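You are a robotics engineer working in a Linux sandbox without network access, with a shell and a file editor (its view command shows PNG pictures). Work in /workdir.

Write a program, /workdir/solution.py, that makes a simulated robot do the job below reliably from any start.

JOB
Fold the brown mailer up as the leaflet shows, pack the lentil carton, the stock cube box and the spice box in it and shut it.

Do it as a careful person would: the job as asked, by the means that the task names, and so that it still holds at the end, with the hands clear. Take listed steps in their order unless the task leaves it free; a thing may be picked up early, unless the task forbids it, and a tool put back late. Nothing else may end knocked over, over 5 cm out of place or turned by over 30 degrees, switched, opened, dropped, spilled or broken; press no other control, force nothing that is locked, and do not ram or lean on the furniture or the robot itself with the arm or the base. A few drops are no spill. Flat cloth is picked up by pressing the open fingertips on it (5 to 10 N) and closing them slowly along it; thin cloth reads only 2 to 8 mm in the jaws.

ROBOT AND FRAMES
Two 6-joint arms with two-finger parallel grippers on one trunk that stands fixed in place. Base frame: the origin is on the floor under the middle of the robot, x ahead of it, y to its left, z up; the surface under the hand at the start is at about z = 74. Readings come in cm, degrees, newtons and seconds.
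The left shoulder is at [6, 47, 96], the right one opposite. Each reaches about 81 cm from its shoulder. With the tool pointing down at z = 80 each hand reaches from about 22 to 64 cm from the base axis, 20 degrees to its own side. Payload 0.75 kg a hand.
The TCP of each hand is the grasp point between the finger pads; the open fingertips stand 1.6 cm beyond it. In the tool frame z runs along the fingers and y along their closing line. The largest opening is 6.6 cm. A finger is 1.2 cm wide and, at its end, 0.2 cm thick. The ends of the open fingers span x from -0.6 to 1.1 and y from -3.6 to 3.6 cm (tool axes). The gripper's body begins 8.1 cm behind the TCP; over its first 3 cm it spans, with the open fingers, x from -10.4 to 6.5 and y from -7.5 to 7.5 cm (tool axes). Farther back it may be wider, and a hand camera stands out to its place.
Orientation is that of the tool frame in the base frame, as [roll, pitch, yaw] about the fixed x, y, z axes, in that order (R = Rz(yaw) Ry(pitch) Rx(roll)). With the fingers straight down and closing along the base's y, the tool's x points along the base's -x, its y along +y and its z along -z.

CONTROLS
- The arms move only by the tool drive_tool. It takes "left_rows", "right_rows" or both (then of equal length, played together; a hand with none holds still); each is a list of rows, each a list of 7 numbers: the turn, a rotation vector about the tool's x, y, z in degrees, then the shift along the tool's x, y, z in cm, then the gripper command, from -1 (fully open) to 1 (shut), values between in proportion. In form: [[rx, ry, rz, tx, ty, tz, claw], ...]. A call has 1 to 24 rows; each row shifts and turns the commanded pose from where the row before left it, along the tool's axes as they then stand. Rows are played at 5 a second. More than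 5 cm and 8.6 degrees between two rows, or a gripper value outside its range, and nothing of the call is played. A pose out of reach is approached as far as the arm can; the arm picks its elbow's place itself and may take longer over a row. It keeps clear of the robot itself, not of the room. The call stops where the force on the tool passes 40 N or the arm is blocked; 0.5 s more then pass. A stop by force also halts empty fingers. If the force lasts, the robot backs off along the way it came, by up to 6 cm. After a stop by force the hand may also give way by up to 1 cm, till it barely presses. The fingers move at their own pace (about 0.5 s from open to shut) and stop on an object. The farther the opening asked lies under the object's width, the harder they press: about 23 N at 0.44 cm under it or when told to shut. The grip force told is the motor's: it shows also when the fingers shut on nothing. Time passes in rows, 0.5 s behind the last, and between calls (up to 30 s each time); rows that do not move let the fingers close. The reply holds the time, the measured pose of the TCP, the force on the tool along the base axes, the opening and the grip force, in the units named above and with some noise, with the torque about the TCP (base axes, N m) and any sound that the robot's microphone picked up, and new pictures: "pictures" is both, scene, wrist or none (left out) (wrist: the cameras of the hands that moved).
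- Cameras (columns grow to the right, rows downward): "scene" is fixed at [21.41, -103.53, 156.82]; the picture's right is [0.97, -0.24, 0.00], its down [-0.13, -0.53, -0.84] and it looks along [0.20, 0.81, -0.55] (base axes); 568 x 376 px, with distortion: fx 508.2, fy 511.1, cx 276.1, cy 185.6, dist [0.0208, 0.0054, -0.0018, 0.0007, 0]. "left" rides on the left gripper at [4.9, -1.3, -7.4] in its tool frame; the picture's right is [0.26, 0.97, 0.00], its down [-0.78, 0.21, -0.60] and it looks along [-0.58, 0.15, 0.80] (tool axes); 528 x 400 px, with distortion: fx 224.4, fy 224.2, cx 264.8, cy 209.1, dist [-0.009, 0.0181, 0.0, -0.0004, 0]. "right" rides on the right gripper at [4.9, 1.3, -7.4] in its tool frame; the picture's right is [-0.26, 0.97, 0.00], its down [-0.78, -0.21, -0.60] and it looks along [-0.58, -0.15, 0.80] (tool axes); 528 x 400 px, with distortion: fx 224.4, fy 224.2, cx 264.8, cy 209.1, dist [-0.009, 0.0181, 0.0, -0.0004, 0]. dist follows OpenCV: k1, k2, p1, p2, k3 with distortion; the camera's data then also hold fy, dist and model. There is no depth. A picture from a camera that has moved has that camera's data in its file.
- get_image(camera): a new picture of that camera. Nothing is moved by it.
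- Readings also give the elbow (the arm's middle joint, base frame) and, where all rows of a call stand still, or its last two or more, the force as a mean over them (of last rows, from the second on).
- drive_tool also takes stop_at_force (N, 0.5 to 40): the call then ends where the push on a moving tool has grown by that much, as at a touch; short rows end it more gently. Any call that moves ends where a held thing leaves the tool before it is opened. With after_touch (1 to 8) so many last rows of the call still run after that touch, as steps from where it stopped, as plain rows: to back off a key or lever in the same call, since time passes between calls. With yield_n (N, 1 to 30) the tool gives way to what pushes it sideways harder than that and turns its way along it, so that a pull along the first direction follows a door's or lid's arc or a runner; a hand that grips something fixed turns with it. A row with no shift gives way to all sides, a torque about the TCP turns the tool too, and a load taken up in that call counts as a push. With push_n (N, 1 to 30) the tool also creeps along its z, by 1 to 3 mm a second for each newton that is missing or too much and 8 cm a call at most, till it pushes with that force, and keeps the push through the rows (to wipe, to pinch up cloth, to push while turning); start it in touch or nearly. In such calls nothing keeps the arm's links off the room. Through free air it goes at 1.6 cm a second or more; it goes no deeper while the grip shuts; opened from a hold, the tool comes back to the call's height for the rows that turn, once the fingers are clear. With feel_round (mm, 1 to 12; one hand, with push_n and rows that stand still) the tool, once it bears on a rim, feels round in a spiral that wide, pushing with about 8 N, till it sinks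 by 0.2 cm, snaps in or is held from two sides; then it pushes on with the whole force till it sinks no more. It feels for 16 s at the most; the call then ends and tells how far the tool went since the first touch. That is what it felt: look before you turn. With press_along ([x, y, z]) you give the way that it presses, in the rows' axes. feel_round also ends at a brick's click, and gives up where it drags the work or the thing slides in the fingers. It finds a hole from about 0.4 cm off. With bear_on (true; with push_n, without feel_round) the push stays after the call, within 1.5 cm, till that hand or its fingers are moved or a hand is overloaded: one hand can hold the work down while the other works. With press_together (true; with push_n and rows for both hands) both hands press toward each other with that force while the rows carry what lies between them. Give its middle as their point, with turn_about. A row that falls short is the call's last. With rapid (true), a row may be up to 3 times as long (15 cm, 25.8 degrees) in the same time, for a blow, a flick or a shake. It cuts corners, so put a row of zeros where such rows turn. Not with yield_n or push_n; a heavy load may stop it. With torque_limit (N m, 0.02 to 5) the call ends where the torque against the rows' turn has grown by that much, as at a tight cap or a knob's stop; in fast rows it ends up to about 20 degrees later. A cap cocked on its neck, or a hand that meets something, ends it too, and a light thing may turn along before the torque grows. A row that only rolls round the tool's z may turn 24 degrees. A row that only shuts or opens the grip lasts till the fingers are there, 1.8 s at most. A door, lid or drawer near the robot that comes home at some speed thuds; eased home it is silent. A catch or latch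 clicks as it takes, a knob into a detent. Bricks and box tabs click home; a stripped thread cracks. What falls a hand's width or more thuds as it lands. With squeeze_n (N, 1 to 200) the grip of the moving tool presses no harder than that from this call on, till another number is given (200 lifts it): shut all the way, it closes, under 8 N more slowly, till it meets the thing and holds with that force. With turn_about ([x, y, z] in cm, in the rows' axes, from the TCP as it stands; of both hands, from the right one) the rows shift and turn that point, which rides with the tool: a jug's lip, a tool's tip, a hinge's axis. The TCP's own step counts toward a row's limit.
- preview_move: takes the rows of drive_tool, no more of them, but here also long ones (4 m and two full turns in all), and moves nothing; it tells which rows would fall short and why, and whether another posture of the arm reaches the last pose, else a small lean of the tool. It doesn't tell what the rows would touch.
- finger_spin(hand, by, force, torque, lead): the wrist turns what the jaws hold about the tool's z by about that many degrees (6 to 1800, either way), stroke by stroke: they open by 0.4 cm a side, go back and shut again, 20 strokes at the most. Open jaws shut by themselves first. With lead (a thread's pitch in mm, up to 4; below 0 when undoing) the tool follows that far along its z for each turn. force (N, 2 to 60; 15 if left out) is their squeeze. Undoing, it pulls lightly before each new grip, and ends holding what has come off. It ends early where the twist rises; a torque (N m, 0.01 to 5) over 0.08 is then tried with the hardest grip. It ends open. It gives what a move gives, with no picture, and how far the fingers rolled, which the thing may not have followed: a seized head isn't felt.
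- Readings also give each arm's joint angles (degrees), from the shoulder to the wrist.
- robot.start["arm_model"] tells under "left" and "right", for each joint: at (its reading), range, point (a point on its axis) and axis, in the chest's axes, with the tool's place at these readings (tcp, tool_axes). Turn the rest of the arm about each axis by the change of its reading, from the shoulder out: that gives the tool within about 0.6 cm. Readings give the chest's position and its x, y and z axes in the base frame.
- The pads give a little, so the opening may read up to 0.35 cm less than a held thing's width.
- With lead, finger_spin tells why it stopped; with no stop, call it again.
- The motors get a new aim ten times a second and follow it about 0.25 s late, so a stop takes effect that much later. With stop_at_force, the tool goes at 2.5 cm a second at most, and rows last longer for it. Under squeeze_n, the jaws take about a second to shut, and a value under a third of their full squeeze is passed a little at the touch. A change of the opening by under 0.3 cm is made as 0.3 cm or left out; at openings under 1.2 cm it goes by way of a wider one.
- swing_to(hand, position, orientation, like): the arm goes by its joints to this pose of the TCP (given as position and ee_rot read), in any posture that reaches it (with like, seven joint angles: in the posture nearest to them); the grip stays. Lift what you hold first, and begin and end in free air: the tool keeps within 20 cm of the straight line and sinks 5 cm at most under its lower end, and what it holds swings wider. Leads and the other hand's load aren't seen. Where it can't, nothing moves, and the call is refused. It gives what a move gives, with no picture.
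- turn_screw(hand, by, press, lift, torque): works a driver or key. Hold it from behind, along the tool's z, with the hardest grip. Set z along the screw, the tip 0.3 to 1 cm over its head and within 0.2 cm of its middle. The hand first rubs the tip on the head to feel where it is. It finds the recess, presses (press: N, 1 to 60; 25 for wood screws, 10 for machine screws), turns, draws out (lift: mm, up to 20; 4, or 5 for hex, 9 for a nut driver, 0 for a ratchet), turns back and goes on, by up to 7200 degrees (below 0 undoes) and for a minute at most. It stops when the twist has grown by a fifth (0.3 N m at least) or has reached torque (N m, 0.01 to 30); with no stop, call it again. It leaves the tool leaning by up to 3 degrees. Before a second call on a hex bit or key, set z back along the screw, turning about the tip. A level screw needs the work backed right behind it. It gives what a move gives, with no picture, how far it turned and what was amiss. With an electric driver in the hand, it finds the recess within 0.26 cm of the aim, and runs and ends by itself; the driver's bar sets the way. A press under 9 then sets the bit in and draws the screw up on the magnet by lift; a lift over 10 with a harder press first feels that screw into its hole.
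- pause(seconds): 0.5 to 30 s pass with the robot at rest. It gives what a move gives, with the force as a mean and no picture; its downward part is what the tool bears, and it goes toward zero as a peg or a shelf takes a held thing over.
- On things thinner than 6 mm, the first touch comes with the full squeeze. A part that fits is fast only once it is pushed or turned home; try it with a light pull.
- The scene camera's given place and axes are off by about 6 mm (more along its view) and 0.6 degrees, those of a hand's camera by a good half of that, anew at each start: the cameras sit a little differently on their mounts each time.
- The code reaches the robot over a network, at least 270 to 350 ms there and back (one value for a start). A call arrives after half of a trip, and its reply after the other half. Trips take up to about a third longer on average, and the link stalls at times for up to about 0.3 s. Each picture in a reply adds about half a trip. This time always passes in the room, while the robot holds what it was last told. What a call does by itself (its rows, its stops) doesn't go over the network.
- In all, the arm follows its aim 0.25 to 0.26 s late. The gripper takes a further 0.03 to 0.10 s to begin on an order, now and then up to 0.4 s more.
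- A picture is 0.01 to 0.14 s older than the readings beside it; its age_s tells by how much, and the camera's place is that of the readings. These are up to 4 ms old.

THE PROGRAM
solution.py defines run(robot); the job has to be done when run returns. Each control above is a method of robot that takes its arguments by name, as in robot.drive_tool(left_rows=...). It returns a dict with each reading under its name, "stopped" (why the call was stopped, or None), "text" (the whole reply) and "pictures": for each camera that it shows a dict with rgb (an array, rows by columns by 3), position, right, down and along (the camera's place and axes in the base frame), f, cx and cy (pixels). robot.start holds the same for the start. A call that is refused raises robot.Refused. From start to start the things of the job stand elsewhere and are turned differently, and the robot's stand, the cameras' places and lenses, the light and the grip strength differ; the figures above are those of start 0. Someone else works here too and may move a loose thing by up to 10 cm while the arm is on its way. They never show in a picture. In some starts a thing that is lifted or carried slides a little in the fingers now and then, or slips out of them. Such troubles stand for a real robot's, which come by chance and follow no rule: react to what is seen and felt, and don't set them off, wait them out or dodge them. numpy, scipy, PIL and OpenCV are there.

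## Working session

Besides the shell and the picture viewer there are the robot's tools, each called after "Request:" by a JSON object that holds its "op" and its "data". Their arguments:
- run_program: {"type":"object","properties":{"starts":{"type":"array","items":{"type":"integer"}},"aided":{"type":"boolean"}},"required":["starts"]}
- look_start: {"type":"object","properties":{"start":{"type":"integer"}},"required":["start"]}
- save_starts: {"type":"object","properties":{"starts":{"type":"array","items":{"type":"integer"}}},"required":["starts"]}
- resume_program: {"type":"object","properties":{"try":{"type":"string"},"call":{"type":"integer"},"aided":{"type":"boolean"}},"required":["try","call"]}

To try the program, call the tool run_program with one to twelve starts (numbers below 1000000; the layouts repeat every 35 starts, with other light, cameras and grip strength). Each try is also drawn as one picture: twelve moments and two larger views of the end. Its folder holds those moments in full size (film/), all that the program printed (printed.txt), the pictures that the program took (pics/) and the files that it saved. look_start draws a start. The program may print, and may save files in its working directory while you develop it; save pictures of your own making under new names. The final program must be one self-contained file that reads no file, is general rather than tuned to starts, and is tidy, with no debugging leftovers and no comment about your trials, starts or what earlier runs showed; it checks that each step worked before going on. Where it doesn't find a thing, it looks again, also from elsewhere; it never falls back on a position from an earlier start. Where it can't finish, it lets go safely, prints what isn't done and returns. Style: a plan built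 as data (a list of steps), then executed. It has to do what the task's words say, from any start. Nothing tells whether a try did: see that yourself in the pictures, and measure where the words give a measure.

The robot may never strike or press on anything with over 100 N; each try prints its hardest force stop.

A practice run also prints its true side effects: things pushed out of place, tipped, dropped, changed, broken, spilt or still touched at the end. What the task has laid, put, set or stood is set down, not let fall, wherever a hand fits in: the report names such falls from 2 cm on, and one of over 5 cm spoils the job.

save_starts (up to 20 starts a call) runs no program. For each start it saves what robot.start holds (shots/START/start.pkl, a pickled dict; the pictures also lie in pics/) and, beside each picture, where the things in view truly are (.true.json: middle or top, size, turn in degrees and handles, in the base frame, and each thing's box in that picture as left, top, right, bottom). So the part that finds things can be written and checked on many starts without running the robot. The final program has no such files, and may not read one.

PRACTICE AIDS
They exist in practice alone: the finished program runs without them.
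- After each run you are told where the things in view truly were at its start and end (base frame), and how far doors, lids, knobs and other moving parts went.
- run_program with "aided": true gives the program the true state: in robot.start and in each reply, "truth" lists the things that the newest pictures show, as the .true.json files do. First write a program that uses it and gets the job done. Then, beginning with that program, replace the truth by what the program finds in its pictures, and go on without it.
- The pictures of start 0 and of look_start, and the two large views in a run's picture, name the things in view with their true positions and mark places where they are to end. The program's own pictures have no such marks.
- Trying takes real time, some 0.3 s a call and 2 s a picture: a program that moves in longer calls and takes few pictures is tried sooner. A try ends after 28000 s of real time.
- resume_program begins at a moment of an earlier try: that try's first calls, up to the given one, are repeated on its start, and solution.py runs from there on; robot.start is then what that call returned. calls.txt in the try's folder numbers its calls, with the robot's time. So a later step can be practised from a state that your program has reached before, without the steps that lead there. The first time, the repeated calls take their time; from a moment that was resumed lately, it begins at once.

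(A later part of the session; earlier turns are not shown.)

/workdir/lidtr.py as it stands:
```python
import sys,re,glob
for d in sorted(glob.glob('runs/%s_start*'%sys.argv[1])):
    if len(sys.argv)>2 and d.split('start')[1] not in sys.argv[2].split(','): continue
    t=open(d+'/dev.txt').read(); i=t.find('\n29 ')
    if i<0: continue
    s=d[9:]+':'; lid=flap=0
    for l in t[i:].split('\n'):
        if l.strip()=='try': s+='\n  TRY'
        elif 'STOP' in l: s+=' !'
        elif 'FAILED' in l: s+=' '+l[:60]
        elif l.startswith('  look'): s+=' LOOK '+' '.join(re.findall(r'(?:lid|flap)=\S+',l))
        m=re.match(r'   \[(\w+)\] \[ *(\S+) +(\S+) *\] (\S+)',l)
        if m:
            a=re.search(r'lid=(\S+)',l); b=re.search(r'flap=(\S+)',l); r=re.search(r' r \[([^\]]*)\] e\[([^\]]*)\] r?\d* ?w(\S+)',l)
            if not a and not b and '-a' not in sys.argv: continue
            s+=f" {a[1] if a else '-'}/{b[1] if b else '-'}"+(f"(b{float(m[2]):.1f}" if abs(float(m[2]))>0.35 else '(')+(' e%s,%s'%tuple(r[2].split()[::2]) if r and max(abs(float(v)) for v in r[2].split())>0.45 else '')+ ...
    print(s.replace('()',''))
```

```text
truly, at the end (base frame, cm): brown mailer right wall top middle [38.4, -7.9, 80.0], turned to 81.7 degrees (shut 90.0, open 0.0); brown mailer left wall top middle [39.9, 11.1, 79.9], turned to 90.8 degrees (shut 90.0, open 0.0); brown mailer right outer wall middle [38.3, -8.2, 77.1], turned to 89.6 degrees (shut 90.0, open 0.0); brown mailer right inner wall middle [38.4, -7.5, 77.2], turned to 97.5 degrees (shut 90.0, open 0.0); brown mailer right lid wing middle [38.4, -6.9, 77.6], turned to 95.8 degrees (shut 90.0, open 0.0); brown mailer left outer wall middle [39.9, 11.4, 77.1], turned to 89.5 degrees (shut 90.0, open 0.0);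 brown mailer left lid wing middle [39.8, 10.2, 77.6], turned to 92.9 degrees (shut 90.0, open 0.0); brown mailer left inner wall middle [39.8, 10.7, 77.1], turned to 88.5 degrees (shut 90.0, open 0.0); eight-sided hub middle [26.0, -38.5, 77.9], turned -90.0 degrees; brown mailer front wall middle [33.2, 2.1, 77.0], turned to 89.2 degrees (shut 90.0, open 0.0); brown mailer lid middle [39.1, 1.6, 79.7], turned to 91.1 degrees (shut 90.0, open 0.0); brown mailer tuck flap middle [33.5, 2.0, 76.9], turned to 88.4 degrees (shut 90.0, open 0.0); marble foot middle [40.0, -38.5, 76.7], turned -90.0 degrees; brown mailer back wall middle [44.9, 1.1, 77.1], turned to 91.2 degrees (shut 90.0, open 0.0); yoghurt maker cover middle [34.2, 56.0, 79.6], turned 180.0 degrees; square post middle [54.5, -43.0, 75.2], turned -98.0 degrees
truly, parts that move: brown mailer left wall top turns from 90 (shut) to 0 (open) degrees: 0 at the start, 0 to 98.8 on the way, 90.8 at the end; brown mailer left inner wall turns from 90 (shut) to 0 (open) degrees: 0 at the start, 0 to 109 on the way, 88.5 at the end; brown mailer left outer wall turns from 90 (shut) to 0 (open) degrees: -0 at the start, -0.2 to 90.6 on the way, 89.5 at the end; brown mailer left front ear turns from 90 (shut) to 0 (open) degrees: -0 at the start, -30.4 to 164.4 on the way, 89.5 at the end; brown mailer left back ear turns from 90 (shut) to 0 (open) degrees: 0 at the start, -38.6 to 164.4 on the way, 89.5 at the end; brown mailer front wall turns from 90 (shut) to 0 (open) degrees: 0 at the start, 0 to 148.9 on the way, 89.2 at the end; brown mailer right front ear turns from 90 (shut) to 0 (open) degrees: -0 at the start, -36.5 to 158.4 on the way, 89.5 at the end; brown mailer back wall turns from 90 (shut) to 0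 (open) degrees: -0 at the start, -0 to 149 on the way, 91.2 at the end
done

start 106: the program ran to its end; ended at 852 s after 425 calls; force stops 1, the hardest at 40 N; side effects: none; picture: runs/075_start106/film.png
truly, at the start (base frame, cm): brown mailer middle [31.2, -1.5, 74.1], turned -68.0 degrees; lentil carton middle [43.7, 27.7, 74.9], turned -89.0 degrees; brown mailer inside top [31.6, -1.4, 74.3], turned -68.0 degrees; stock cube box middle [53.2, 21.8, 74.9], turned -88.0 degrees; spice box middle [54.1, -15.7, 74.9], turned -126.0 degrees; brown mailer right outer wall middle [36.1, -13.3, 74.1], turned to -0.0 degrees (shut 90.0, open 0.0); brown mailer right wall top middle [37.3, -16.3, 74.1], turned to 0.0 degrees (shut 90.0, open 0.0); brown mailer right front ear middle [27.8, -16.0, 74.1], turned to -0.0 degrees (shut 90.0, open 0.0); brown mailer left lid wing middle [43.3, 15.2, 74.1], turned to 0.0 degrees (shut 90.0, open 0.0); brown mailer right back ear middle [43.8, -9.4, 74.1], turned to 0.0 degrees (shut 90.0, open 0.0); brown mailer right inner wall middle [38.5, -19.2, 74.1], turned to 0.0 degrees (shut 90.0, open 0.0); brown mailer front wall middle [23.1, -4.9, 74.1], turned to 0.0 degrees (shut 90.0, open 0.0); brown mailer back wall middle [39.3, 1.9, 74.1], turned to -0.0 degrees (shut 90.0, open 0.0); brown mailer left back ear middle [34.6, 13.0, 74.1], turned to 0.0 degrees (shut 90.0, open 0.0); brown mailer right lid wing middle [51.6, -4.8, 74.1], turned to 0.0 degrees (shut 90.0, open 0.0); brown mailer lid middle [47.3, 5.1, 74.1], turned to -0.0 degrees (shut 90.0, open 0.0)
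truly, at the end (base frame, cm): brown mailer middle [42.8, 10.1, 74.1], turned -90.0 degrees; lentil carton middle [50.7, 37.0, 74.9], turned -81.0 degrees; brown mailer inside top [43.2, 10.0, 74.3], turned -90.0 degrees; stock cube box middle [56.0, 28.6, 74.9], turned -81.0 degrees; spice box middle [59.2, -22.0, 74.9], turned -90.0 degrees; brown mailer left wall top middle [42.9, 23.4, 79.0], turned to 57.6 degrees (shut 90.0, open 0.0); brown mailer left inner wall middle [42.8, 20.5, 79.8], turned to 62.4 degrees (shut 90.0, open 0.0); brown mailer left lid wing middle [48.9, 20.9, 85.8], turned to 1.3 degrees (shut 90.0, open 0.0); brown mailer left front ear middle [39.5, 19.6, 77.0], turned to 90.1 degrees (shut 90.0, open 0.0); brown mailer left outer wall middle [42.9, 21.7, 76.4], turned to 51.3 degrees (shut 90.0, open 0.0); brown mailer right wall top middle [42.8, 0.5, 80.0], turned to 80.5 degrees (shut 90.0, open 0.0); brown mailer right lid wing middle [48.9, -0.8, 85.8], turned to -1.2 degrees (shut 90.0, open 0.0); brown mailer right outer wall middle [42.8, 0.2, 77.1], turned to 89.6 degrees (shut 90.0, open 0.0); brown mailer left back ear middle [46.2, 19.6, 77.0], turned to 89.4 degrees (shut 90.0, open 0.0); brown mailer right inner wall middle [42.8, 0.9, 77.2], turned to 98.7 degrees (shut 90.0, open 0.0); brown mailer right back ear middle [46.1, 0.5, 77.0], turned to 89.5 degrees (shut 90.0, open 0.0)
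truly, parts that move: brown mailer right outer wall turns from 90 (shut) to 0 (open) degrees: -0 at the start, -0.1 to 90.6 on the way, 89.6 at the end; brown mailer right wall top turns from 90 (shut) to 0 (open) degrees: 0 at the start, -0.2 to 97.9 on the way, 80.5 at the end; brown mailer right front ear turns from 90 (shut) to 0 (open) degrees: -0 at the start, -37 to 160.7 on the way, 89.5 at the end; brown mailer left lid wing turns from 90 (shut) to 0 (open) degrees: 0 at the start, 0 to 1.5 on the way, 1.3 at the end; brown mailer right back ear turns from 90 (shut) to 0 (open) degrees: 0 at the start, -17.8 to 160.6 on the way, 89.5 at the end; brown mailer right inner wall turns from 90 (shut) to 0 (open) degrees: 0 at the start, 0 to 110.4 on the way, 98.7 at the end; brown mailer front wall turns from 90 (shut) to 0 (open) degrees: 0 at the start, 0 to 149.1 on the way, 87.9 at the end; brown mailer back wall turns from 90 (shut) to 0 (open) degrees: -0 at the start, -0 to 149.7 on the way, 88.8 at the end
FAILED at 18 press the sides home: it does not look right

start 107: the program ran to its end; ended at 1705 s after 879 calls; force stops 0; side effects: none; picture: runs/075_start107/film.png
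truly, at the start (base frame, cm): brown mailer middle [28.7, -0.3, 74.1], turned -72.0 degrees; lentil carton middle [52.8, 27.2, 74.9], turned -98.0 degrees; brown mailer inside top [29.1, -0.2, 74.3], turned -72.0 degrees; stock cube box middle [58.7, 16.8, 74.9], turned -73.0 degrees; spice box middle [57.2, -24.7, 74.9], turned -84.0 degrees; brown mailer left back ear middle [33.2, 13.9, 74.1], turned to 0.0 degrees (shut 90.0, open 0.0); brown mailer left outer wall middle [24.7, 11.8, 74.1], turned to -0.0 degrees (shut 90.0, open 0.0); brown mailer left wall top middle [23.7, 14.9, 74.1], turned to 0.0 degrees (shut 90.0, open 0.0); brown mailer left lid wing middle [42.0, 15.4, 74.1], turned to 0.0 degrees (shut 90.0, open 0.0); brown mailer left inner wall middle [22.8, 18.0, 74.1], turned to 0.0 degrees (shut 90.0, open 0.0); brown mailer back wall middle [37.1, 2.4, 74.1], turned to -0.0 degrees (shut 90.0, open 0.0); brown mailer right outer wall middle [32.6, -12.4, 74.1], turned to -0.0 degrees (shut 90.0, open 0.0); brown mailer right wall top middle [33.6, -15.5, 74.1], turned to 0.0 degrees (shut 90.0, open 0.0); brown mailer right back ear middle [40.6, -9.1, 74.1], turned to 0.0 degrees (shut 90.0, open 0.0); brown mailer right inner wall middle [34.6, -18.5, 74.1], turned to 0.0 degrees (shut 90.0, open 0.0); brown mailer lid middle [45.3, 5.1, 74.1], turned to -0.0 degrees (shut 90.0, open 0.0)
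truly, at the end (base frame, cm): brown mailer middle [42.5, 0.4, 74.1], turned -91.0 degrees; lentil carton middle [42.5, 5.7, 75.2], turned -91.0 degrees; stock cube box middle [41.6, -4.6, 75.2], turned -93.0 degrees; spice box middle [41.6, 0.4, 75.2], turned -93.0 degrees; brown mailer right lid wing middle [42.2, -8.0, 81.6], turned to 98.3 degrees (shut 90.0, open 0.0); brown mailer right wall top middle [42.4, -9.2, 80.0], turned to 83.2 degrees (shut 90.0, open 0.0); brown mailer left lid wing middle [42.4, 8.9, 81.6], turned to 93.1 degrees (shut 90.0, open 0.0); brown mailer left wall top middle [42.7, 9.9, 80.0], turned to 87.0 degrees (shut 90.0, open 0.0); brown mailer right outer wall middle [42.4, -9.5, 77.1], turned to 89.6 degrees (shut 90.0, open 0.0); brown mailer right inner wall middle [42.4, -8.8, 77.2], turned to 96.1 degrees (shut 90.0, open 0.0); brown mailer left outer wall middle [42.7, 10.2, 77.1], turned to 89.5 degrees (shut 90.0, open 0.0); brown mailer tuck flap middle [36.5, 0.5, 85.8], turned to 52.5 degrees (shut 90.0, open 0.0); eight-sided hub middle [26.0, -38.5, 77.9], turned -90.0 degrees; brown mailer lid middle [43.6, 0.3, 83.3], turned to 53.4 degrees (shut 90.0, open 0.0); brown mailer front wall middle [36.7, 0.4, 77.0], turned to 90.9 degrees (shut 90.0, open 0.0); marble foot middle [40.0, -38.5, 76.7], turned -90.0 degrees
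truly, parts that move: brown mailer left back ear turns from 90 (shut) to 0 (open) degrees: 0 at the start, -39.2 to 162.9 on the way, 89.7 at the end; brown mailer left outer wall turns from 90 (shut) to 0 (open) degrees: -0 at the start, -0.2 to 90.6 on the way, 89.5 at the end; brown mailer left wall top turns from 90 (shut) to 0 (open) degrees: 0 at the start, -0.1 to 98.7 on the way, 87 at the end; brown mailer left lid wing turns from 90 (shut) to 0 (open) degrees: 0 at the start, 0 to 162 on the way, 93.1 at the end; brown mailer left inner wall turns from 90 (shut) to 0 (open) degrees: 0 at the start, -0.3 to 109.4 on the way, 92.3 at the end; brown mailer back wall turns from 90 (shut) to 0 (open) degrees: -0 at the start, -0 to 148.7 on the way, 91.3 at the end; brown mailer right outer wall turns from 90 (shut) to 0 (open) degrees: -0 at the start, -0.2 to 90.5 on the way, 89.6 at the end; brown mailer right wall top turns from 90 (shut) to 0 (open) degrees: 0 at the start, 0 to 99 on the way, 83.2 at the end
FAILED at 29 shut the lid: it does not look right

start 108: the program ran to its end; ended at 1410 s after 716 calls; force stops 0; side effects: none; picture: runs/075_start108/film.png
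truly, at the start (base frame, cm): brown mailer middle [36.3, -7.9, 74.1], turned -66.0 degrees; lentil carton middle [42.5, 26.2, 74.9], turned -60.0 degrees; brown mailer inside top [36.7, -7.7, 74.3], turned -66.0 degrees; stock cube box middle [46.7, 18.0, 74.9], turned -91.0 degrees; spice box middle [54.0, -23.8, 74.9], turned -83.0 degrees; brown mailer left inner wall middle [28.4, 9.6, 74.1], turned to 0.0 degrees (shut 90.0, open 0.0); brown mailer left wall top middle [29.7, 6.7, 74.1], turned to 0.0 degrees (shut 90.0, open 0.0); brown mailer left back ear middle [39.2, 6.7, 74.1], turned to 0.0 degrees (shut 90.0, open 0.0); brown mailer left outer wall middle [31.0, 3.7, 74.1], turned to -0.0 degrees (shut 90.0, open 0.0); brown mailer front wall middle [28.3, -11.5, 74.1], turned to 0.0 degrees (shut 90.0, open 0.0); brown mailer right front ear middle [33.4, -22.5, 74.1], turned to -0.0 degrees (shut 90.0, open 0.0); brown mailer right outer wall middle [41.6, -19.5, 74.1], turned to -0.0 degrees (shut 90.0, open 0.0); brown mailer left lid wing middle [47.8, 9.2, 74.1], turned to 0.0 degrees (shut 90.0, open 0.0); brown mailer left front ear middle [23.4, -0.4, 74.1], turned to -0.0 degrees (shut 90.0, open 0.0); brown mailer right wall top middle [42.9, -22.4, 74.1], turned to 0.0 degrees (shut 90.0, open 0.0); brown mailer back wall middle [44.3, -4.2, 74.1], turned to -0.0 degrees (shut 90.0, open 0.0)
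truly, at the end (base frame, cm): brown mailer right wall top middle [38.2, -8.3, 80.0], turned to 80.6 degrees (shut 90.0, open 0.0); brown mailer left wall top middle [38.4, 10.7, 80.0], turned to 85.9 degrees (shut 90.0, open 0.0); brown mailer right outer wall middle [38.2, -8.7, 77.1], turned to 89.6 degrees (shut 90.0, open 0.0); brown mailer left outer wall middle [38.4, 11.0, 77.1], turned to 89.5 degrees (shut 90.0, open 0.0); brown mailer right inner wall middle [38.2, -8.0, 77.2], turned to 98.6 degrees (shut 90.0, open 0.0); brown mailer right lid wing middle [38.2, -7.3, 77.6], turned to 96.5 degrees (shut 90.0, open 0.0); brown mailer left inner wall middle [38.4, 10.3, 77.1], turned to 93.4 degrees (shut 90.0, open 0.0); brown mailer left lid wing middle [38.3, 9.8, 77.6], turned to 93.1 degrees (shut 90.0, open 0.0); eight-sided hub middle [26.0, -38.5, 77.9], turned -90.0 degrees; brown mailer lid middle [38.3, 1.2, 79.7], turned to 90.7 degrees (shut 90.0, open 0.0); brown mailer front wall middle [32.3, 1.2, 77.0], turned to 89.1 degrees (shut 90.0, open 0.0); brown mailer tuck flap middle [32.6, 1.2, 77.0], turned to 88.9 degrees (shut 90.0, open 0.0); marble foot middle [40.0, -38.5, 76.7], turned -90.0 degrees; brown mailer back wall middle [44.1, 1.1, 77.1], turned to 91.3 degrees (shut 90.0, open 0.0); yoghurt maker cover middle [34.2, 56.0, 79.6], turned 180.0 degrees; square post middle [54.5, -43.0, 75.2], turned -98.0 degrees
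truly, parts that move: brown mailer left inner wall turns from 90 (shut) to 0 (open) degrees: 0 at the start, 0 to 110.7 on the way, 93.4 at the end; brown mailer left wall top turns from 90 (shut) to 0 (open) degrees: 0 at the start, 0 to 98.7 on the way, 85.9 at the end; brown mailer left back ear turns from 90 (shut) to 0 (open) degrees: 0 at the start, -38.2 to 164.9 on the way, 89.5 at the end; brown mailer left outer wall turns from 90 (shut) to 0 (open) degrees: -0 at the start, -0.2 to 90.6 on the way, 89.5 at the end; brown mailer front wall turns from 90 (shut) to 0 (open) degrees: 0 at the start, 0 to 148.7 on the way, 89.1 at the end; brown mailer right front ear turns from 90 (shut) to 0 (open) degrees: -0 at the start, -36.6 to 158 on the way, 89.5 at the end; brown mailer right outer wall turns from 90 (shut) to 0 (open) degrees: -0 at the start, -0.2 to 90.5 on the way, 89.6 at the end; brown mailer left lid wing turns from 90 (shut) to 0 (open) degrees: 0 at the start, -0.4 to 162 on the way, 93.1 at the end
done

start 109: the program ran to its end; ended at 1366 s after 668 calls; force stops 0; side effects: none; picture: runs/075_start109/film.png
truly, at the start (base frame, cm): brown mailer middle [32.6, 4.9, 74.1], turned -109.0 degrees; lentil carton middle [48.7, 27.7, 74.9], turned -96.0 degrees; brown mailer inside top [33.0, 4.8, 74.3], turned -109.0 degrees; stock cube box middle [51.7, 17.3, 74.9], turned -76.0 degrees; spice box middle [42.0, -19.0, 74.9], turned -110.0 degrees; brown mailer right back ear middle [36.8, -9.4, 74.1], turned to 0.0 degrees (shut 90.0, open 0.0); brown mailer right lid wing middle [45.7, -11.1, 74.1], turned to 0.0 degrees (shut 90.0, open 0.0); brown mailer left inner wall middle [38.9, 23.0, 74.1],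 turned to 0.0 degrees (shut 90.0, open 0.0); brown mailer left wall top middle [37.9, 20.0, 74.1], turned to 0.0 degrees (shut 90.0, open 0.0); brown mailer left outer wall middle [36.8, 16.9, 74.1], turned to -0.0 degrees (shut 90.0, open 0.0); brown mailer right outer wall middle [28.4, -7.1, 74.1], turned to -0.0 degrees (shut 90.0, open 0.0); brown mailer right wall top middle [27.4, -10.2, 74.1], turned to 0.0 degrees (shut 90.0, open 0.0); brown mailer right inner wall middle [26.3, -13.2, 74.1], turned to 0.0 degrees (shut 90.0, open 0.0); brown mailer back wall middle [41.0, 2.0, 74.1], turned to -0.0 degrees (shut 90.0, open 0.0); brown mailer left front ear middle [28.4, 19.2, 74.1], turned to -0.0 degrees (shut 90.0, open 0.0); brown mailer lid middle [49.1, -0.8, 74.1], turned to -0.0 degrees (shut 90.0, open 0.0)
truly, at the end (base frame, cm): brown mailer right wall top middle [40.0, -8.1, 80.0], turned to 80.8 degrees (shut 90.0, open 0.0); brown mailer left wall top middle [39.6, 10.9, 80.0], turned to 82.7 degrees (shut 90.0, open 0.0); brown mailer right outer wall middle [40.0, -8.5, 77.1], turned to 89.6 degrees (shut 90.0, open 0.0); brown mailer left outer wall middle [39.6, 11.2, 77.1], turned to 89.6 degrees (shut 90.0, open 0.0); brown mailer right inner wall middle [39.9, -7.8, 77.2], turned to 98.4 degrees (shut 90.0, open 0.0); brown mailer right lid wing middle [39.9, -7.2, 77.7], turned to 93.3 degrees (shut 90.0, open 0.0); brown mailer left inner wall middle [39.6, 10.5, 77.2], turned to 96.6 degrees (shut 90.0, open 0.0); brown mailer left lid wing middle [39.6, 9.9, 77.7], turned to 93.6 degrees (shut 90.0, open 0.0); eight-sided hub middle [26.0, -38.5, 77.9], turned -90.0 degrees; brown mailer lid middle [39.8, 1.4, 79.8], turned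 to 90.3 degrees (shut 90.0, open 0.0); brown mailer tuck flap middle [34.1, 1.3, 77.1], turned to 89.3 degrees (shut 90.0, open 0.0); brown mailer front wall middle [33.8, 1.3, 77.0], turned to 89.1 degrees (shut 90.0, open 0.0); marble foot middle [40.0, -38.5, 76.7], turned -90.0 degrees; brown mailer back wall middle [45.6, 1.5, 77.1], turned to 91.2 degrees (shut 90.0, open 0.0); yoghurt maker cover middle [34.2, 56.0, 79.6], turned 180.0 degrees; square post middle [54.5, -43.0, 75.2], turned -98.0 degrees
truly, parts that move: brown mailer right back ear turns from 90 (shut) to 0 (open) degrees: 0 at the start, -17.4 to 159.3 on the way, 89.5 at the end; brown mailer right lid wing turns from 90 (shut) to 0 (open) degrees: 0 at the start, -2.6 to 161.9 on the way, 93.3 at the end; brown mailer left inner wall turns from 90 (shut) to 0 (open) degrees: 0 at the start, 0 to 109.4 on the way, 96.6 at the end; brown mailer left wall top turns from 90 (shut) to 0 (open) degrees: 0 at the start, -0.2 to 98.1 on the way, 82.7 at the end; brown mailer left outer wall turns from 90 (shut) to 0 (open) degrees: -0 at the start, -0.2 to 90.5 on the way, 89.6 at the end; brown mailer right outer wall turns from 90 (shut) to 0 (open) degrees: -0 at the start, -0.2 to 90.5 on the way, 89.6 at the end; brown mailer right wall top turns from 90 (shut) to 0 (open) degrees: 0 at the start, -0.1 to 98.6 on the way, 80.8 at the end; brown mailer right inner wall turns from 90 (shut) to 0 (open) degrees: 0 at the start, 0 to 110.2 on the way, 98.4 at the end
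done

start 110: the program ran to its end; ended at 1315 s after 672 calls; force stops 1, the hardest at 40 N; side effects: none; picture: runs/075_start110/film.png
truly, at the start (base frame, cm): brown mailer middle [29.2, -2.8, 74.1], turned -75.0 degrees; lentil carton middle [48.7, 30.6, 74.9], turned -96.0 degrees; brown mailer inside top [29.6, -2.7, 74.3], turned -75.0 degrees; stock cube box middle [54.7, 21.3, 74.9], turned -87.0 degrees; spice box middle [54.9, -13.3, 74.9], turned -57.0 degrees; brown mailer front wall middle [20.7, -5.0, 74.1], turned to 0.0 degrees (shut 90.0, open 0.0); brown mailer right outer wall middle [32.5, -15.2, 74.1], turned to -0.0 degrees (shut 90.0, open 0.0); brown mailer right front ear middle [23.9, -16.7, 74.1], turned to -0.0 degrees (shut 90.0, open 0.0); brown mailer left inner wall middle [24.4, 15.7, 74.1], turned to 0.0 degrees (shut 90.0, open 0.0); brown mailer left back ear middle [34.6, 11.1, 74.1], turned to 0.0 degrees (shut 90.0, open 0.0); brown mailer right wall top middle [33.3, -18.3, 74.1], turned to 0.0 degrees (shut 90.0, open 0.0); brown mailer left wall top middle [25.2, 12.6, 74.1], turned to 0.0 degrees (shut 90.0, open 0.0); brown mailer back wall middle [37.8, -0.6, 74.1], turned to -0.0 degrees (shut 90.0, open 0.0); brown mailer left lid wing middle [43.5, 12.1, 74.1], turned to 0.0 degrees (shut 90.0, open 0.0); brown mailer right back ear middle [40.7, -12.4, 74.1], turned to 0.0 degrees (shut 90.0, open 0.0); brown mailer left outer wall middle [26.0, 9.5, 74.1], turned to -0.0 degrees (shut 90.0, open 0.0)
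truly, at the end (base frame, cm): brown mailer left wall top middle [38.4, 10.4, 80.0], turned to 89.1 degrees (shut 90.0, open 0.0); brown mailer right wall top middle [38.4, -8.6, 80.0], turned to 88.1 degrees (shut 90.0, open 0.0); brown mailer left outer wall middle [38.4, 10.7, 77.1], turned to 89.5 degrees (shut 90.0, open 0.0); brown mailer right outer wall middle [38.4, -9.0, 77.1], turned to 89.5 degrees (shut 90.0, open 0.0); brown mailer left inner wall middle [38.4, 10.0, 77.1], turned to 90.2 degrees (shut 90.0, open 0.0); brown mailer left lid wing middle [38.4, 9.4, 77.6], turned to 94.7 degrees (shut 90.0, open 0.0); brown mailer right inner wall middle [38.4, -8.3, 77.1], turned to 91.2 degrees (shut 90.0, open 0.0); brown mailer right lid wing middle [38.4, -7.5, 77.6], turned to 99.4 degrees (shut 90.0, open 0.0); eight-sided hub middle [26.0, -38.5, 77.9], turned -90.0 degrees; brown mailer lid middle [38.4, 0.9, 79.7], turned to 91.4 degrees (shut 90.0, open 0.0); brown mailer front wall middle [32.4, 0.9, 77.0], turned to 89.5 degrees (shut 90.0, open 0.0); brown mailer tuck flap middle [32.7, 0.9, 76.9], turned to 88.1 degrees (shut 90.0, open 0.0); marble foot middle [40.0, -38.5, 76.7], turned -90.0 degrees; brown mailer back wall middle [44.2, 0.9, 77.1], turned to 90.9 degrees (shut 90.0, open 0.0); yoghurt maker cover middle [34.2, 56.0, 79.6], turned 180.0 degrees; square post middle [54.5, -43.0, 75.2], turned -98.0 degrees
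truly, parts that move: brown mailer front wall turns from 90 (shut) to 0 (open) degrees: 0 at the start, 0 to 149.6 on the way, 89.5 at the end; brown mailer right outer wall turns from 90 (shut) to 0 (open) degrees: -0 at the start, -0.2 to 90.5 on the way, 89.5 at the end; brown mailer right front ear turns from 90 (shut) to 0 (open) degrees: -0 at the start, -37.3 to 160.1 on the way, 89.5 at the end; brown mailer left inner wall turns from 90 (shut) to 0 (open) degrees: 0 at the start, -0.1 to 109.4 on the way, 90.2 at the end; brown mailer left back ear turns from 90 (shut) to 0 (open) degrees: 0 at the start, -39.3 to 162.2 on the way, 89.5 at the end; brown mailer right wall top turns from 90 (shut) to 0 (open) degrees: 0 at the start, -0.4 to 99.2 on the way, 88.1 at the end; brown mailer left wall top turns from 90 (shut) to 0 (open) degrees: 0 at the start, -0.1 to 98.8 on the way, 89.1 at the end; brown mailer back wall turns from 90 (shut) to 0 (open) degrees: -0 at the start, -0 to 149 on the way, 90.9 at the end
done

start 111: the program ran to its end; ended at 1226 s after 610 calls; force stops 0; side effects: none; picture: runs/075_start111/film.png
truly, at the start (base frame, cm): brown mailer middle [29.8, 1.0, 74.1], turned -74.0 degrees; lentil carton middle [42.3, 23.9, 74.9], turned -113.0 degrees; brown mailer inside top [30.1, 1.1, 74.3], turned -74.0 degrees; stock cube box middle [52.4, 22.4, 74.9], turned -86.0 degrees; spice box middle [58.7, -8.1, 74.9], turned -80.0 degrees; brown mailer left back ear middle [34.8, 15.0, 74.1], turned to 0.0 degrees (shut 90.0, open 0.0); brown mailer left outer wall middle [26.3, 13.3, 74.1], turned to -0.0 degrees (shut 90.0, open 0.0); brown mailer left wall top middle [25.4, 16.4, 74.1], turned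 to 0.0 degrees (shut 90.0, open 0.0); brown mailer left inner wall middle [24.6, 19.5, 74.1], turned to 0.0 degrees (shut 90.0, open 0.0); brown mailer left lid wing middle [43.7, 16.2, 74.1], turned to 0.0 degrees (shut 90.0, open 0.0); brown mailer right front ear middle [24.7, -13.0, 74.1], turned to -0.0 degrees (shut 90.0, open 0.0); brown mailer right outer wall middle [33.2, -11.2, 74.1], turned to -0.0 degrees (shut 90.0, open 0.0); brown mailer left front ear middle [18.1, 10.3, 74.1], turned to -0.0 degrees (shut 90.0, open 0.0); brown mailer back wall middle [38.2, 3.4, 74.1], turned to -0.0 degrees (shut 90.0, open 0.0); brown mailer right wall top middle [34.1, -14.4, 74.1], turned to 0.0 degrees (shut 90.0, open 0.0); brown mailer front wall middle [21.3, -1.3, 74.1], turned to 0.0 degrees (shut 90.0, open 0.0)
truly, at the end (base frame, cm): brown mailer left wall top middle [39.4, 10.8, 80.0], turned to 88.3 degrees (shut 90.0, open 0.0); brown mailer right wall top middle [40.6, -8.2, 80.0], turned to 83.6 degrees (shut 90.0, open 0.0); brown mailer left outer wall middle [39.4, 11.1, 77.1], turned to 89.5 degrees (shut 90.0, open 0.0); brown mailer right outer wall middle [40.6, -8.5, 77.1], turned to 89.6 degrees (shut 90.0, open 0.0); brown mailer left inner wall middle [39.4, 10.4, 77.1], turned to 91.0 degrees (shut 90.0, open 0.0); brown mailer left lid wing middle [39.5, 9.9, 77.6], turned to 92.6 degrees (shut 90.0, open 0.0); brown mailer right inner wall middle [40.5, -7.8, 77.2], turned to 95.7 degrees (shut 90.0, open 0.0); brown mailer right lid wing middle [40.5, -7.2, 77.6], turned to 95.7 degrees (shut 90.0, open 0.0); eight-sided hub middle [26.0, -38.5, 77.9], turned -90.0 degrees; brown mailer front wall middle [34.0, 0.9, 77.0],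 turned to 89.4 degrees (shut 90.0, open 0.0); brown mailer tuck flap middle [34.4, 1.0, 76.9], turned to 88.0 degrees (shut 90.0, open 0.0); brown mailer lid middle [40.0, 1.3, 79.7], turned to 91.5 degrees (shut 90.0, open 0.0); marble foot middle [40.0, -38.5, 76.7], turned -90.0 degrees; brown mailer back wall middle [45.8, 1.7, 77.1], turned to 90.8 degrees (shut 90.0, open 0.0); yoghurt maker cover middle [34.2, 56.0, 79.6], turned 180.0 degrees; square post middle [54.5, -43.0, 75.2], turned -98.0 degrees
truly, parts that move: brown mailer left back ear turns from 90 (shut) to 0 (open) degrees: 0 at the start, -39.1 to 163.1 on the way, 89.5 at the end; brown mailer left outer wall turns from 90 (shut) to 0 (open) degrees: -0 at the start, -0.2 to 90.6 on the way, 89.5 at the end; brown mailer left wall top turns from 90 (shut) to 0 (open) degrees: 0 at the start, 0 to 98.7 on the way, 88.3 at the end; brown mailer left inner wall turns from 90 (shut) to 0 (open) degrees: 0 at the start, 0 to 106.9 on the way, 91 at the end; brown mailer left lid wing turns from 90 (shut) to 0 (open) degrees: 0 at the start, 0 to 161.3 on the way, 92.6 at the end; brown mailer right front ear turns from 90 (shut) to 0 (open) degrees: -0 at the start, -37.1 to 159.7 on the way, 89.5 at the end; brown mailer right outer wall turns from 90 (shut) to 0 (open) degrees: -0 at the start, -0.2 to 90.5 on the way, 89.6 at the end; brown mailer left front ear turns from 90 (shut) to 0 (open) degrees: -0 at the start, -31.9 to 164.6 on the way, 89.5 at the end
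done
```

```bash
cd /workdir && ls && cat exp.py && wc -l src/*.py && python3 lidtr.py 075 2>&1 | head -150
```

```text
T0.npy
T1.npy
build.sh
dry.py
e1.py
e2.py
e3.py
e4.py
exp.py
fing.py
goodset.pkl
gs.py
last.sh
lay.py
lib0.py
lib_exp.py
lidtr.py
mkset.py
mont.py
mv0.py
old
outline.py
outline2.py
ov.py
pics
rgb1.npy
runs
s1.py
shots
solution.py
src
start0
sub.py
sum.py
t1.py
t10.py
t11.py
t12.py
t13.py
t14.py
t15.py
t16.py
t17.py
t18.py
t19.py
t2.py
t20.py
t21.py
t22.py
t23.py
t24.py
t25.py
t26.py
t27.py
t28.py
t29.py
t3.py
t30.py
t31.py
t4.py
t5.py
t6.py
t7.py
t8.py
t9.py
v
view.py
TRACE={'tuck_flap','shut_lid','reopen_lid'}
FORCE={31.79: 0, 33.22: 1, 45.65: 0, 33.09: 1, 36.79: 0, 32.7: 1}
_show=show
def show(cell,tag,cams=()): _show(cell,tag,('scene',*[c for c in cams if c!='scene' and tag=='fail']))
_tuck=tuck_flap; ONCE=[]
def tuck_flap(hand,lid):
    x=hand.cell.robot.start['left_position'][0]; mode=[m for k,m in FORCE.items() if abs(k-x)<0.03]
    if ONCE or not mode:
        if ONCE: TRACE.add('split')
        return _tuck(hand,lid)
    ONCE.append(1); note('  FORCED'); hand.cell.felt.add('lid')
    axes=rot_y(-28)@posture(90,LID_LEAN,180)
    hand.go(*[hand.at(on_panel("lid",(20.18,LID_Y,-g),back=90,lid=a)+0.5*axes[:,0],axes,0,1.2,finger=X) for a,g in ((0,6),(0,2),(15,.2),(30,.2),(45,.2),(60,.2),(72,.2))])
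    if mode[0]: raise Failed('forced')
  138 src/a_geom.py
  100 src/b_model.py
  196 src/c_cam.py
  136 src/d_arm.py
  130 src/dev.py
  243 src/e_cell.py
  123 src/f_find.py
  125 src/g_track.py
  282 src/i_goods.py
  429 src/j_fold.py
  150 src/k_plan.py
 2052 total
start100:
  TRY LOOK lid=3/2 flap=-2/60   FAILED: a pose was out of reach -/60 LOOK lid=12/2 flap=11/60   FAILED: a pose was out of reach 2/60 LOOK lid=9/2 flap=21/60   FAILED: a pose was out of reach 2/60 LOOK flap=24/60   FAILED: a pose was out of reach -/60 LOOK flap=26/60
  TRY -/60 -/60 -0/60   FAILED: the right hand cannot reach [30.4  1.9 96.7] -0/60 LOOK lid=-1/-1 flap=60/60   FAILED: a pose was out of reach LOOK    FAILED: a pose was out of reach LOOK    FAILED: a pose was out of reach LOOK    FAILED: a pose was out of reach LOOK 
  TRY   FAILED: the right hand cannot reach [33.4  0.9 96.4] LOOK lid=-2/-1 flap=60/60   FAILED: a pose was out of reach LOOK    FAILED: a pose was out of reach LOOK    FAILED: a pose was out of reach LOOK    FAILED: a pose was out of reach LOOK 
  TRY -/77 -/90 -/98 -/112 -/112 -/113 -/114 -/115 -/115(b0.4) -/116(b0.4) -/117(b0.4) 4/117(b0.4) 11/117(b0.4) 20/116 30/115 39/115   FAILED: a pose was out of reach 39/115 LOOK lid=17/18 flap=29/70 FAILED at 29 shut the lid: a pose was out of reach
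start101:
  TRY   FAILED: forced LOOK lid=4/2 flap=59/62   FAILED: a pose was out of reach LOOK    FAILED: a pose was out of reach LOOK    FAILED: a pose was out of reach LOOK    FAILED: a pose was out of reach LOOK 
  TRY -1/-   FAILED: the right hand cannot reach [30.9 -0.5 96.7] -1/- LOOK lid=-2/-1 flap=62/62   FAILED: a pose was out of reach LOOK    FAILED: a pose was out of reach LOOK    FAILED: a pose was out of reach LOOK    FAILED: a pose was out of reach LOOK 
  TRY   FAILED: the right hand cannot reach [32.6 -2.1 96.7] LOOK lid=-2/-1 flap=63/62   FAILED: a pose was out of reach LOOK    FAILED: a pose was out of reach LOOK  LOOK  LOOK 
  TRY -/80 -/88(b0.4) -/100(b0.4) -/113(b0.5) -/113(b0.5) -/113(b0.5) -/113(b0.5) -/113(b0.5) -/114(b0.5) -/112(b1.1) -/112(b1.1) ! 7/110(b1.1) 16/109(b1.1) 24/107(b1.1) 32/104(b1.1) 41/102(b1.1) 53/103(b1.1) ! 57/107(b1.1) 61/107(b1.1) 66/106(b1.1) 70/103(b1.1)   FAILED: the right hand cannot reach [34.6  1.2 82. ] 70/103(b1.1) LOOK lid=70/69 flap=98/103 FAILED at 29 shut the lid: the right hand cannot reach [34.6
start102:
  TRY LOOK lid=3/2 flap=59/60   FAILED: a pose was out of reach LOOK    FAILED: a pose was out of reach LOOK    FAILED: a pose was out of reach LOOK    FAILED: a pose was out of reach LOOK 
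  TRY   FAILED: the right hand cannot reach [29.4  1.7 96.9] LOOK lid=-1/-1 flap=59/60   FAILED: a pose was out of reach LOOK    FAILED: a pose was out of reach LOOK    FAILED: a pose was out of reach LOOK    FAILED: a pose was out of reach LOOK 
  TRY   FAILED: the right hand cannot reach [32.   1.3 96.7] LOOK lid=-2/-1 flap=66/60   FAILED: a pose was out of reach -/60(b-6.1) LOOK    FAILED: a pose was out of reach LOOK    FAILED: a pose was out of reach LOOK    FAILED: a pose was out of reach LOOK 
  TRY -/74 2/85(b0.6) 2/96(b0.6) 0/113(b0.7) -0/113(b0.7) -/113(b0.7) -/113(b0.7) -/113(b0.7) -/113(b0.7) -/113(b0.8) -/113(b0.8) 4/111(b0.8) 12/108(b0.8) ! 19/106(b0.8) 27/106(b0.8)   FAILED: the right hand cannot reach [32.7  3.3 87.1] 27/106(b0.8 e0.6,0.3) LOOK lid=10/11 flap=48/66 FAILED at 29 shut the lid: the right hand cannot reach [32.7
start103:
  TRY 5/-(b-8.1)   FAILED: forced 5/-(b-8.1) LOOK lid=6/3 flap=90/60   FAILED: a pose was out of reach -/60 LOOK flap=90/60   FAILED: a pose was out of reach 3/60 LOOK flap=89/60   FAILED: a pose was out of reach 3/60 LOOK flap=88/60   FAILED: a pose was out of reach -/60 LOOK flap=88/60
  TRY -/60 -/60 2/60   FAILED: the right hand cannot reach [30.4 -0.7 96.7] 2/60 LOOK lid=1/0 flap=60/60   FAILED: a pose was out of reach LOOK    FAILED: a pose was out of reach LOOK    FAILED: a pose was out of reach LOOK    FAILED: a pose was out of reach LOOK 
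  TRY   FAILED: the right hand cannot reach [33.7 -1.3 96.4] LOOK lid=0/0 flap=61/60   FAILED: a pose was out of reach LOOK    FAILED: a pose was out of reach LOOK    FAILED: a pose was out of reach LOOK    FAILED: a pose was out of reach LOOK 
  TRY -/76 -/90 -/98 -/113 -/114 -/114 -/115 -/116 -/116 -/113(b1.0) -/114(b1.0) 6/116(b0.6) 14/116 23/115 32/115   FAILED: a pose was out of reach 38/114 LOOK lid=18/18 flap=67/67 FAILED at 29 shut the lid: a pose was out of reach
start104:
  TRY 3/-(b-8.1) LOOK lid=3/2 flap=60/61   FAILED: a pose was out of reach LOOK    FAILED: a pose was out of reach LOOK    FAILED: a pose was out of reach LOOK    FAILED: a pose was out of reach LOOK 
  TRY -1/-   FAILED: the right hand cannot reach [29.1  0.7 96.9] -1/- LOOK lid=-1/-1 flap=60/60   FAILED: a pose was out of reach LOOK    FAILED: a pose was out of reach LOOK    FAILED: a pose was out of reach LOOK    FAILED: a pose was out of reach LOOK 
  TRY   FAILED: the right hand cannot reach [31.8  0.3 96.7] LOOK lid=-2/-1 flap=61/60   FAILED: a pose was out of reach LOOK    FAILED: a pose was out of reach LOOK  LOOK  LOOK 
  TRY -/76 -/89 -/102 -/115 -/115(b0.4) -/115(b0.4) -/115(b0.4) -/115(b0.4) -/115(b0.4) -/116(b0.4) -/116(b0.4) 5/113(b0.4) 12/113(b0.4) 19/112(b0.4) 27/112(b0.4) 36/112(b0.4) 49/111(b0.4) ! 55/118(b0.4) 58/118(b0.4) 63/118(b0.4) 68/118(b0.5) 72/117(b0.5) 72/117(b0.5) 72/117(b0.5) 72/117(b0.5) 70/102(b0.7) 70/102(b0.7) 70/102(b0.7) 80/98(b0.7) 87/93(b0.7) 91/88(b0.7) 91/88(b0.7) 91/88(b0.7) 91/88(b0.7) LOOK lid=112/91 flap=92/88
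start105:
  TRY   FAILED: forced LOOK lid=4/2 flap=57/60   FAILED: a pose was out of reach -/60 LOOK    FAILED: a pose was out of reach LOOK    FAILED: a pose was out of reach LOOK    FAILED: a pose was out of reach LOOK 
  TRY -1/-   FAILED: the right hand cannot reach [30.7 -0.3 96.7] -1/- LOOK lid=-2/-1 flap=60/60   FAILED: a pose was out of reach LOOK    FAILED: a pose was out of reach LOOK    FAILED: a pose was out of reach LOOK    FAILED: a pose was out of reach LOOK 
  TRY   FAILED: the right hand cannot reach [34.2 -1.3 96.4] LOOK lid=-2/-1 flap=61/60   FAILED: a pose was out of reach LOOK    FAILED: a pose was out of reach LOOK  LOOK  LOOK 
  TRY -/77 -/89 -/102 -/112(b0.8) -/112(b0.8) -/112(b0.8) -/112(b0.9) -/112(b0.9) -/112(b0.9) -/112(b0.9) -/112(b0.9) 6/112(b0.9) 14/110(b0.8) 22/107(b0.8) 30/107(b0.8) 39/106(b0.8) 52/103(b0.8) ! 56/110(b0.8) 60/110(b0.8) 64/110(b0.8) 69/108(b0.8) 72/106(b0.8) 73/105(b0.8) 73/105(b0.8) 73/104(b0.9) 72/102(b0.8) 72/102(b0.8) 72/102(b0.8) 79/98(b0.8) 86/93(b0.8) 91/88(b0.8) 91/88(b0.8) 91/88(b0.8) 91/-(b0.8) LOOK lid=91/91 flap=85/88
start107:
  TRY 6/105(b-0.4) 62/100( e-0.6,0.2) 79/83(b0.9 e-0.5,-0.2) 77/81(b1.4) 74/64(b1.5) 85/-(b1.5) 86/51(b1.5) 87/47(b1.5) 87/42(b1.5) 54/51(b1.5) LOOK lid=55/54 flap=51/51
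  TRY 42/- 24/55(b-0.9) -2/55(b-0.8) 36/77(b2.4) 10/-(b0.4) 14/- 14/- 14/- 14/-(b1.2) 14/-(b1.2) 31/77(b3.6) 31/77(b3.6) 59/65(b3.3 e0.8,-0.1) 76/67(b3.3 e0.6,-0.2) 76/65(b3.2 e0.5,-0.3) 76/64(b3.2) 85/59(b3.2) 86/-(b3.4) 86/-(b3.4) 53/-(b3.5) LOOK lid=55/53 flap=52/53 LOOK 
  TRY 42/- 24/55(b-1.0) -2/55(b-0.9) 35/78(b2.2) 9/- 14/- 14/- 15/- 15/-(b0.8) 15/-(b0.8) 33/73(b3.4) 32/73(b3.4) 60/64(b3.4 e0.8,-0.2) 76/66(b3.3 e0.6,-0.2) 76/65(b3.3 e0.6,-0.2) 75/64(b3.3) 85/60(b3.4) 86/-(b3.5) 52/-(b3.6) LOOK lid=54/52 flap=52/53 LOOK 
  TRY 41/- 24/55(b-0.7) -2/56(b-0.6) 32/82(b1.9) 12/-(b0.9) 14/-(b0.8) 14/-(b0.8) 14/-(b0.8) 14/-(b1.6) 15/-(b1.7) 32/73(b3.6) 32/73(b3.6) 60/65(b3.4 e0.9,-0.1) 76/66(b3.4 e0.7,-0.2) 76/65(b3.4 e0.6,-0.2) 75/64(b3.4) 85/60(b3.5) 86/-(b3.5) 86/-(b3.6) 53/-(b3.6) LOOK lid=55/53 flap=51/52 FAILED at 29 shut the lid: it does not look right
start108:
  TRY 6/110(b-0.4) 44/119(b-0.4) 69/122(b-0.4) 69/122(b-0.4) 66/103(b-0.5 e0.5,0.5) 86/94(b-0.6) 90/89(b-0.6) 91/89(b-0.6) LOOK lid=99/91 flap=90/89
start109:
  TRY 4/112 48/112 70/119 70/119 69/103(b0.4) 85/94(b0.4) 89/90(b0.4) 90/-(b0.4) LOOK lid=122/90 flap=100/89
start110:
  TRY 6/116(b-0.4) 49/115(b-0.4) 72/116 72/116 70/102 87/92 91/88 91/88 LOOK lid=86/91 flap=88/88
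start111:
  TRY 4/108(b-0.5) 56/110(b-0.5 e-0.5,0.4) 78/103( e-0.9,-0.3) 76/99(b0.8) 76/99(b0.8) 87/92(b0.8) 91/88(b0.8) 92/-(b0.8) LOOK lid=92/92 flap=90/88
```

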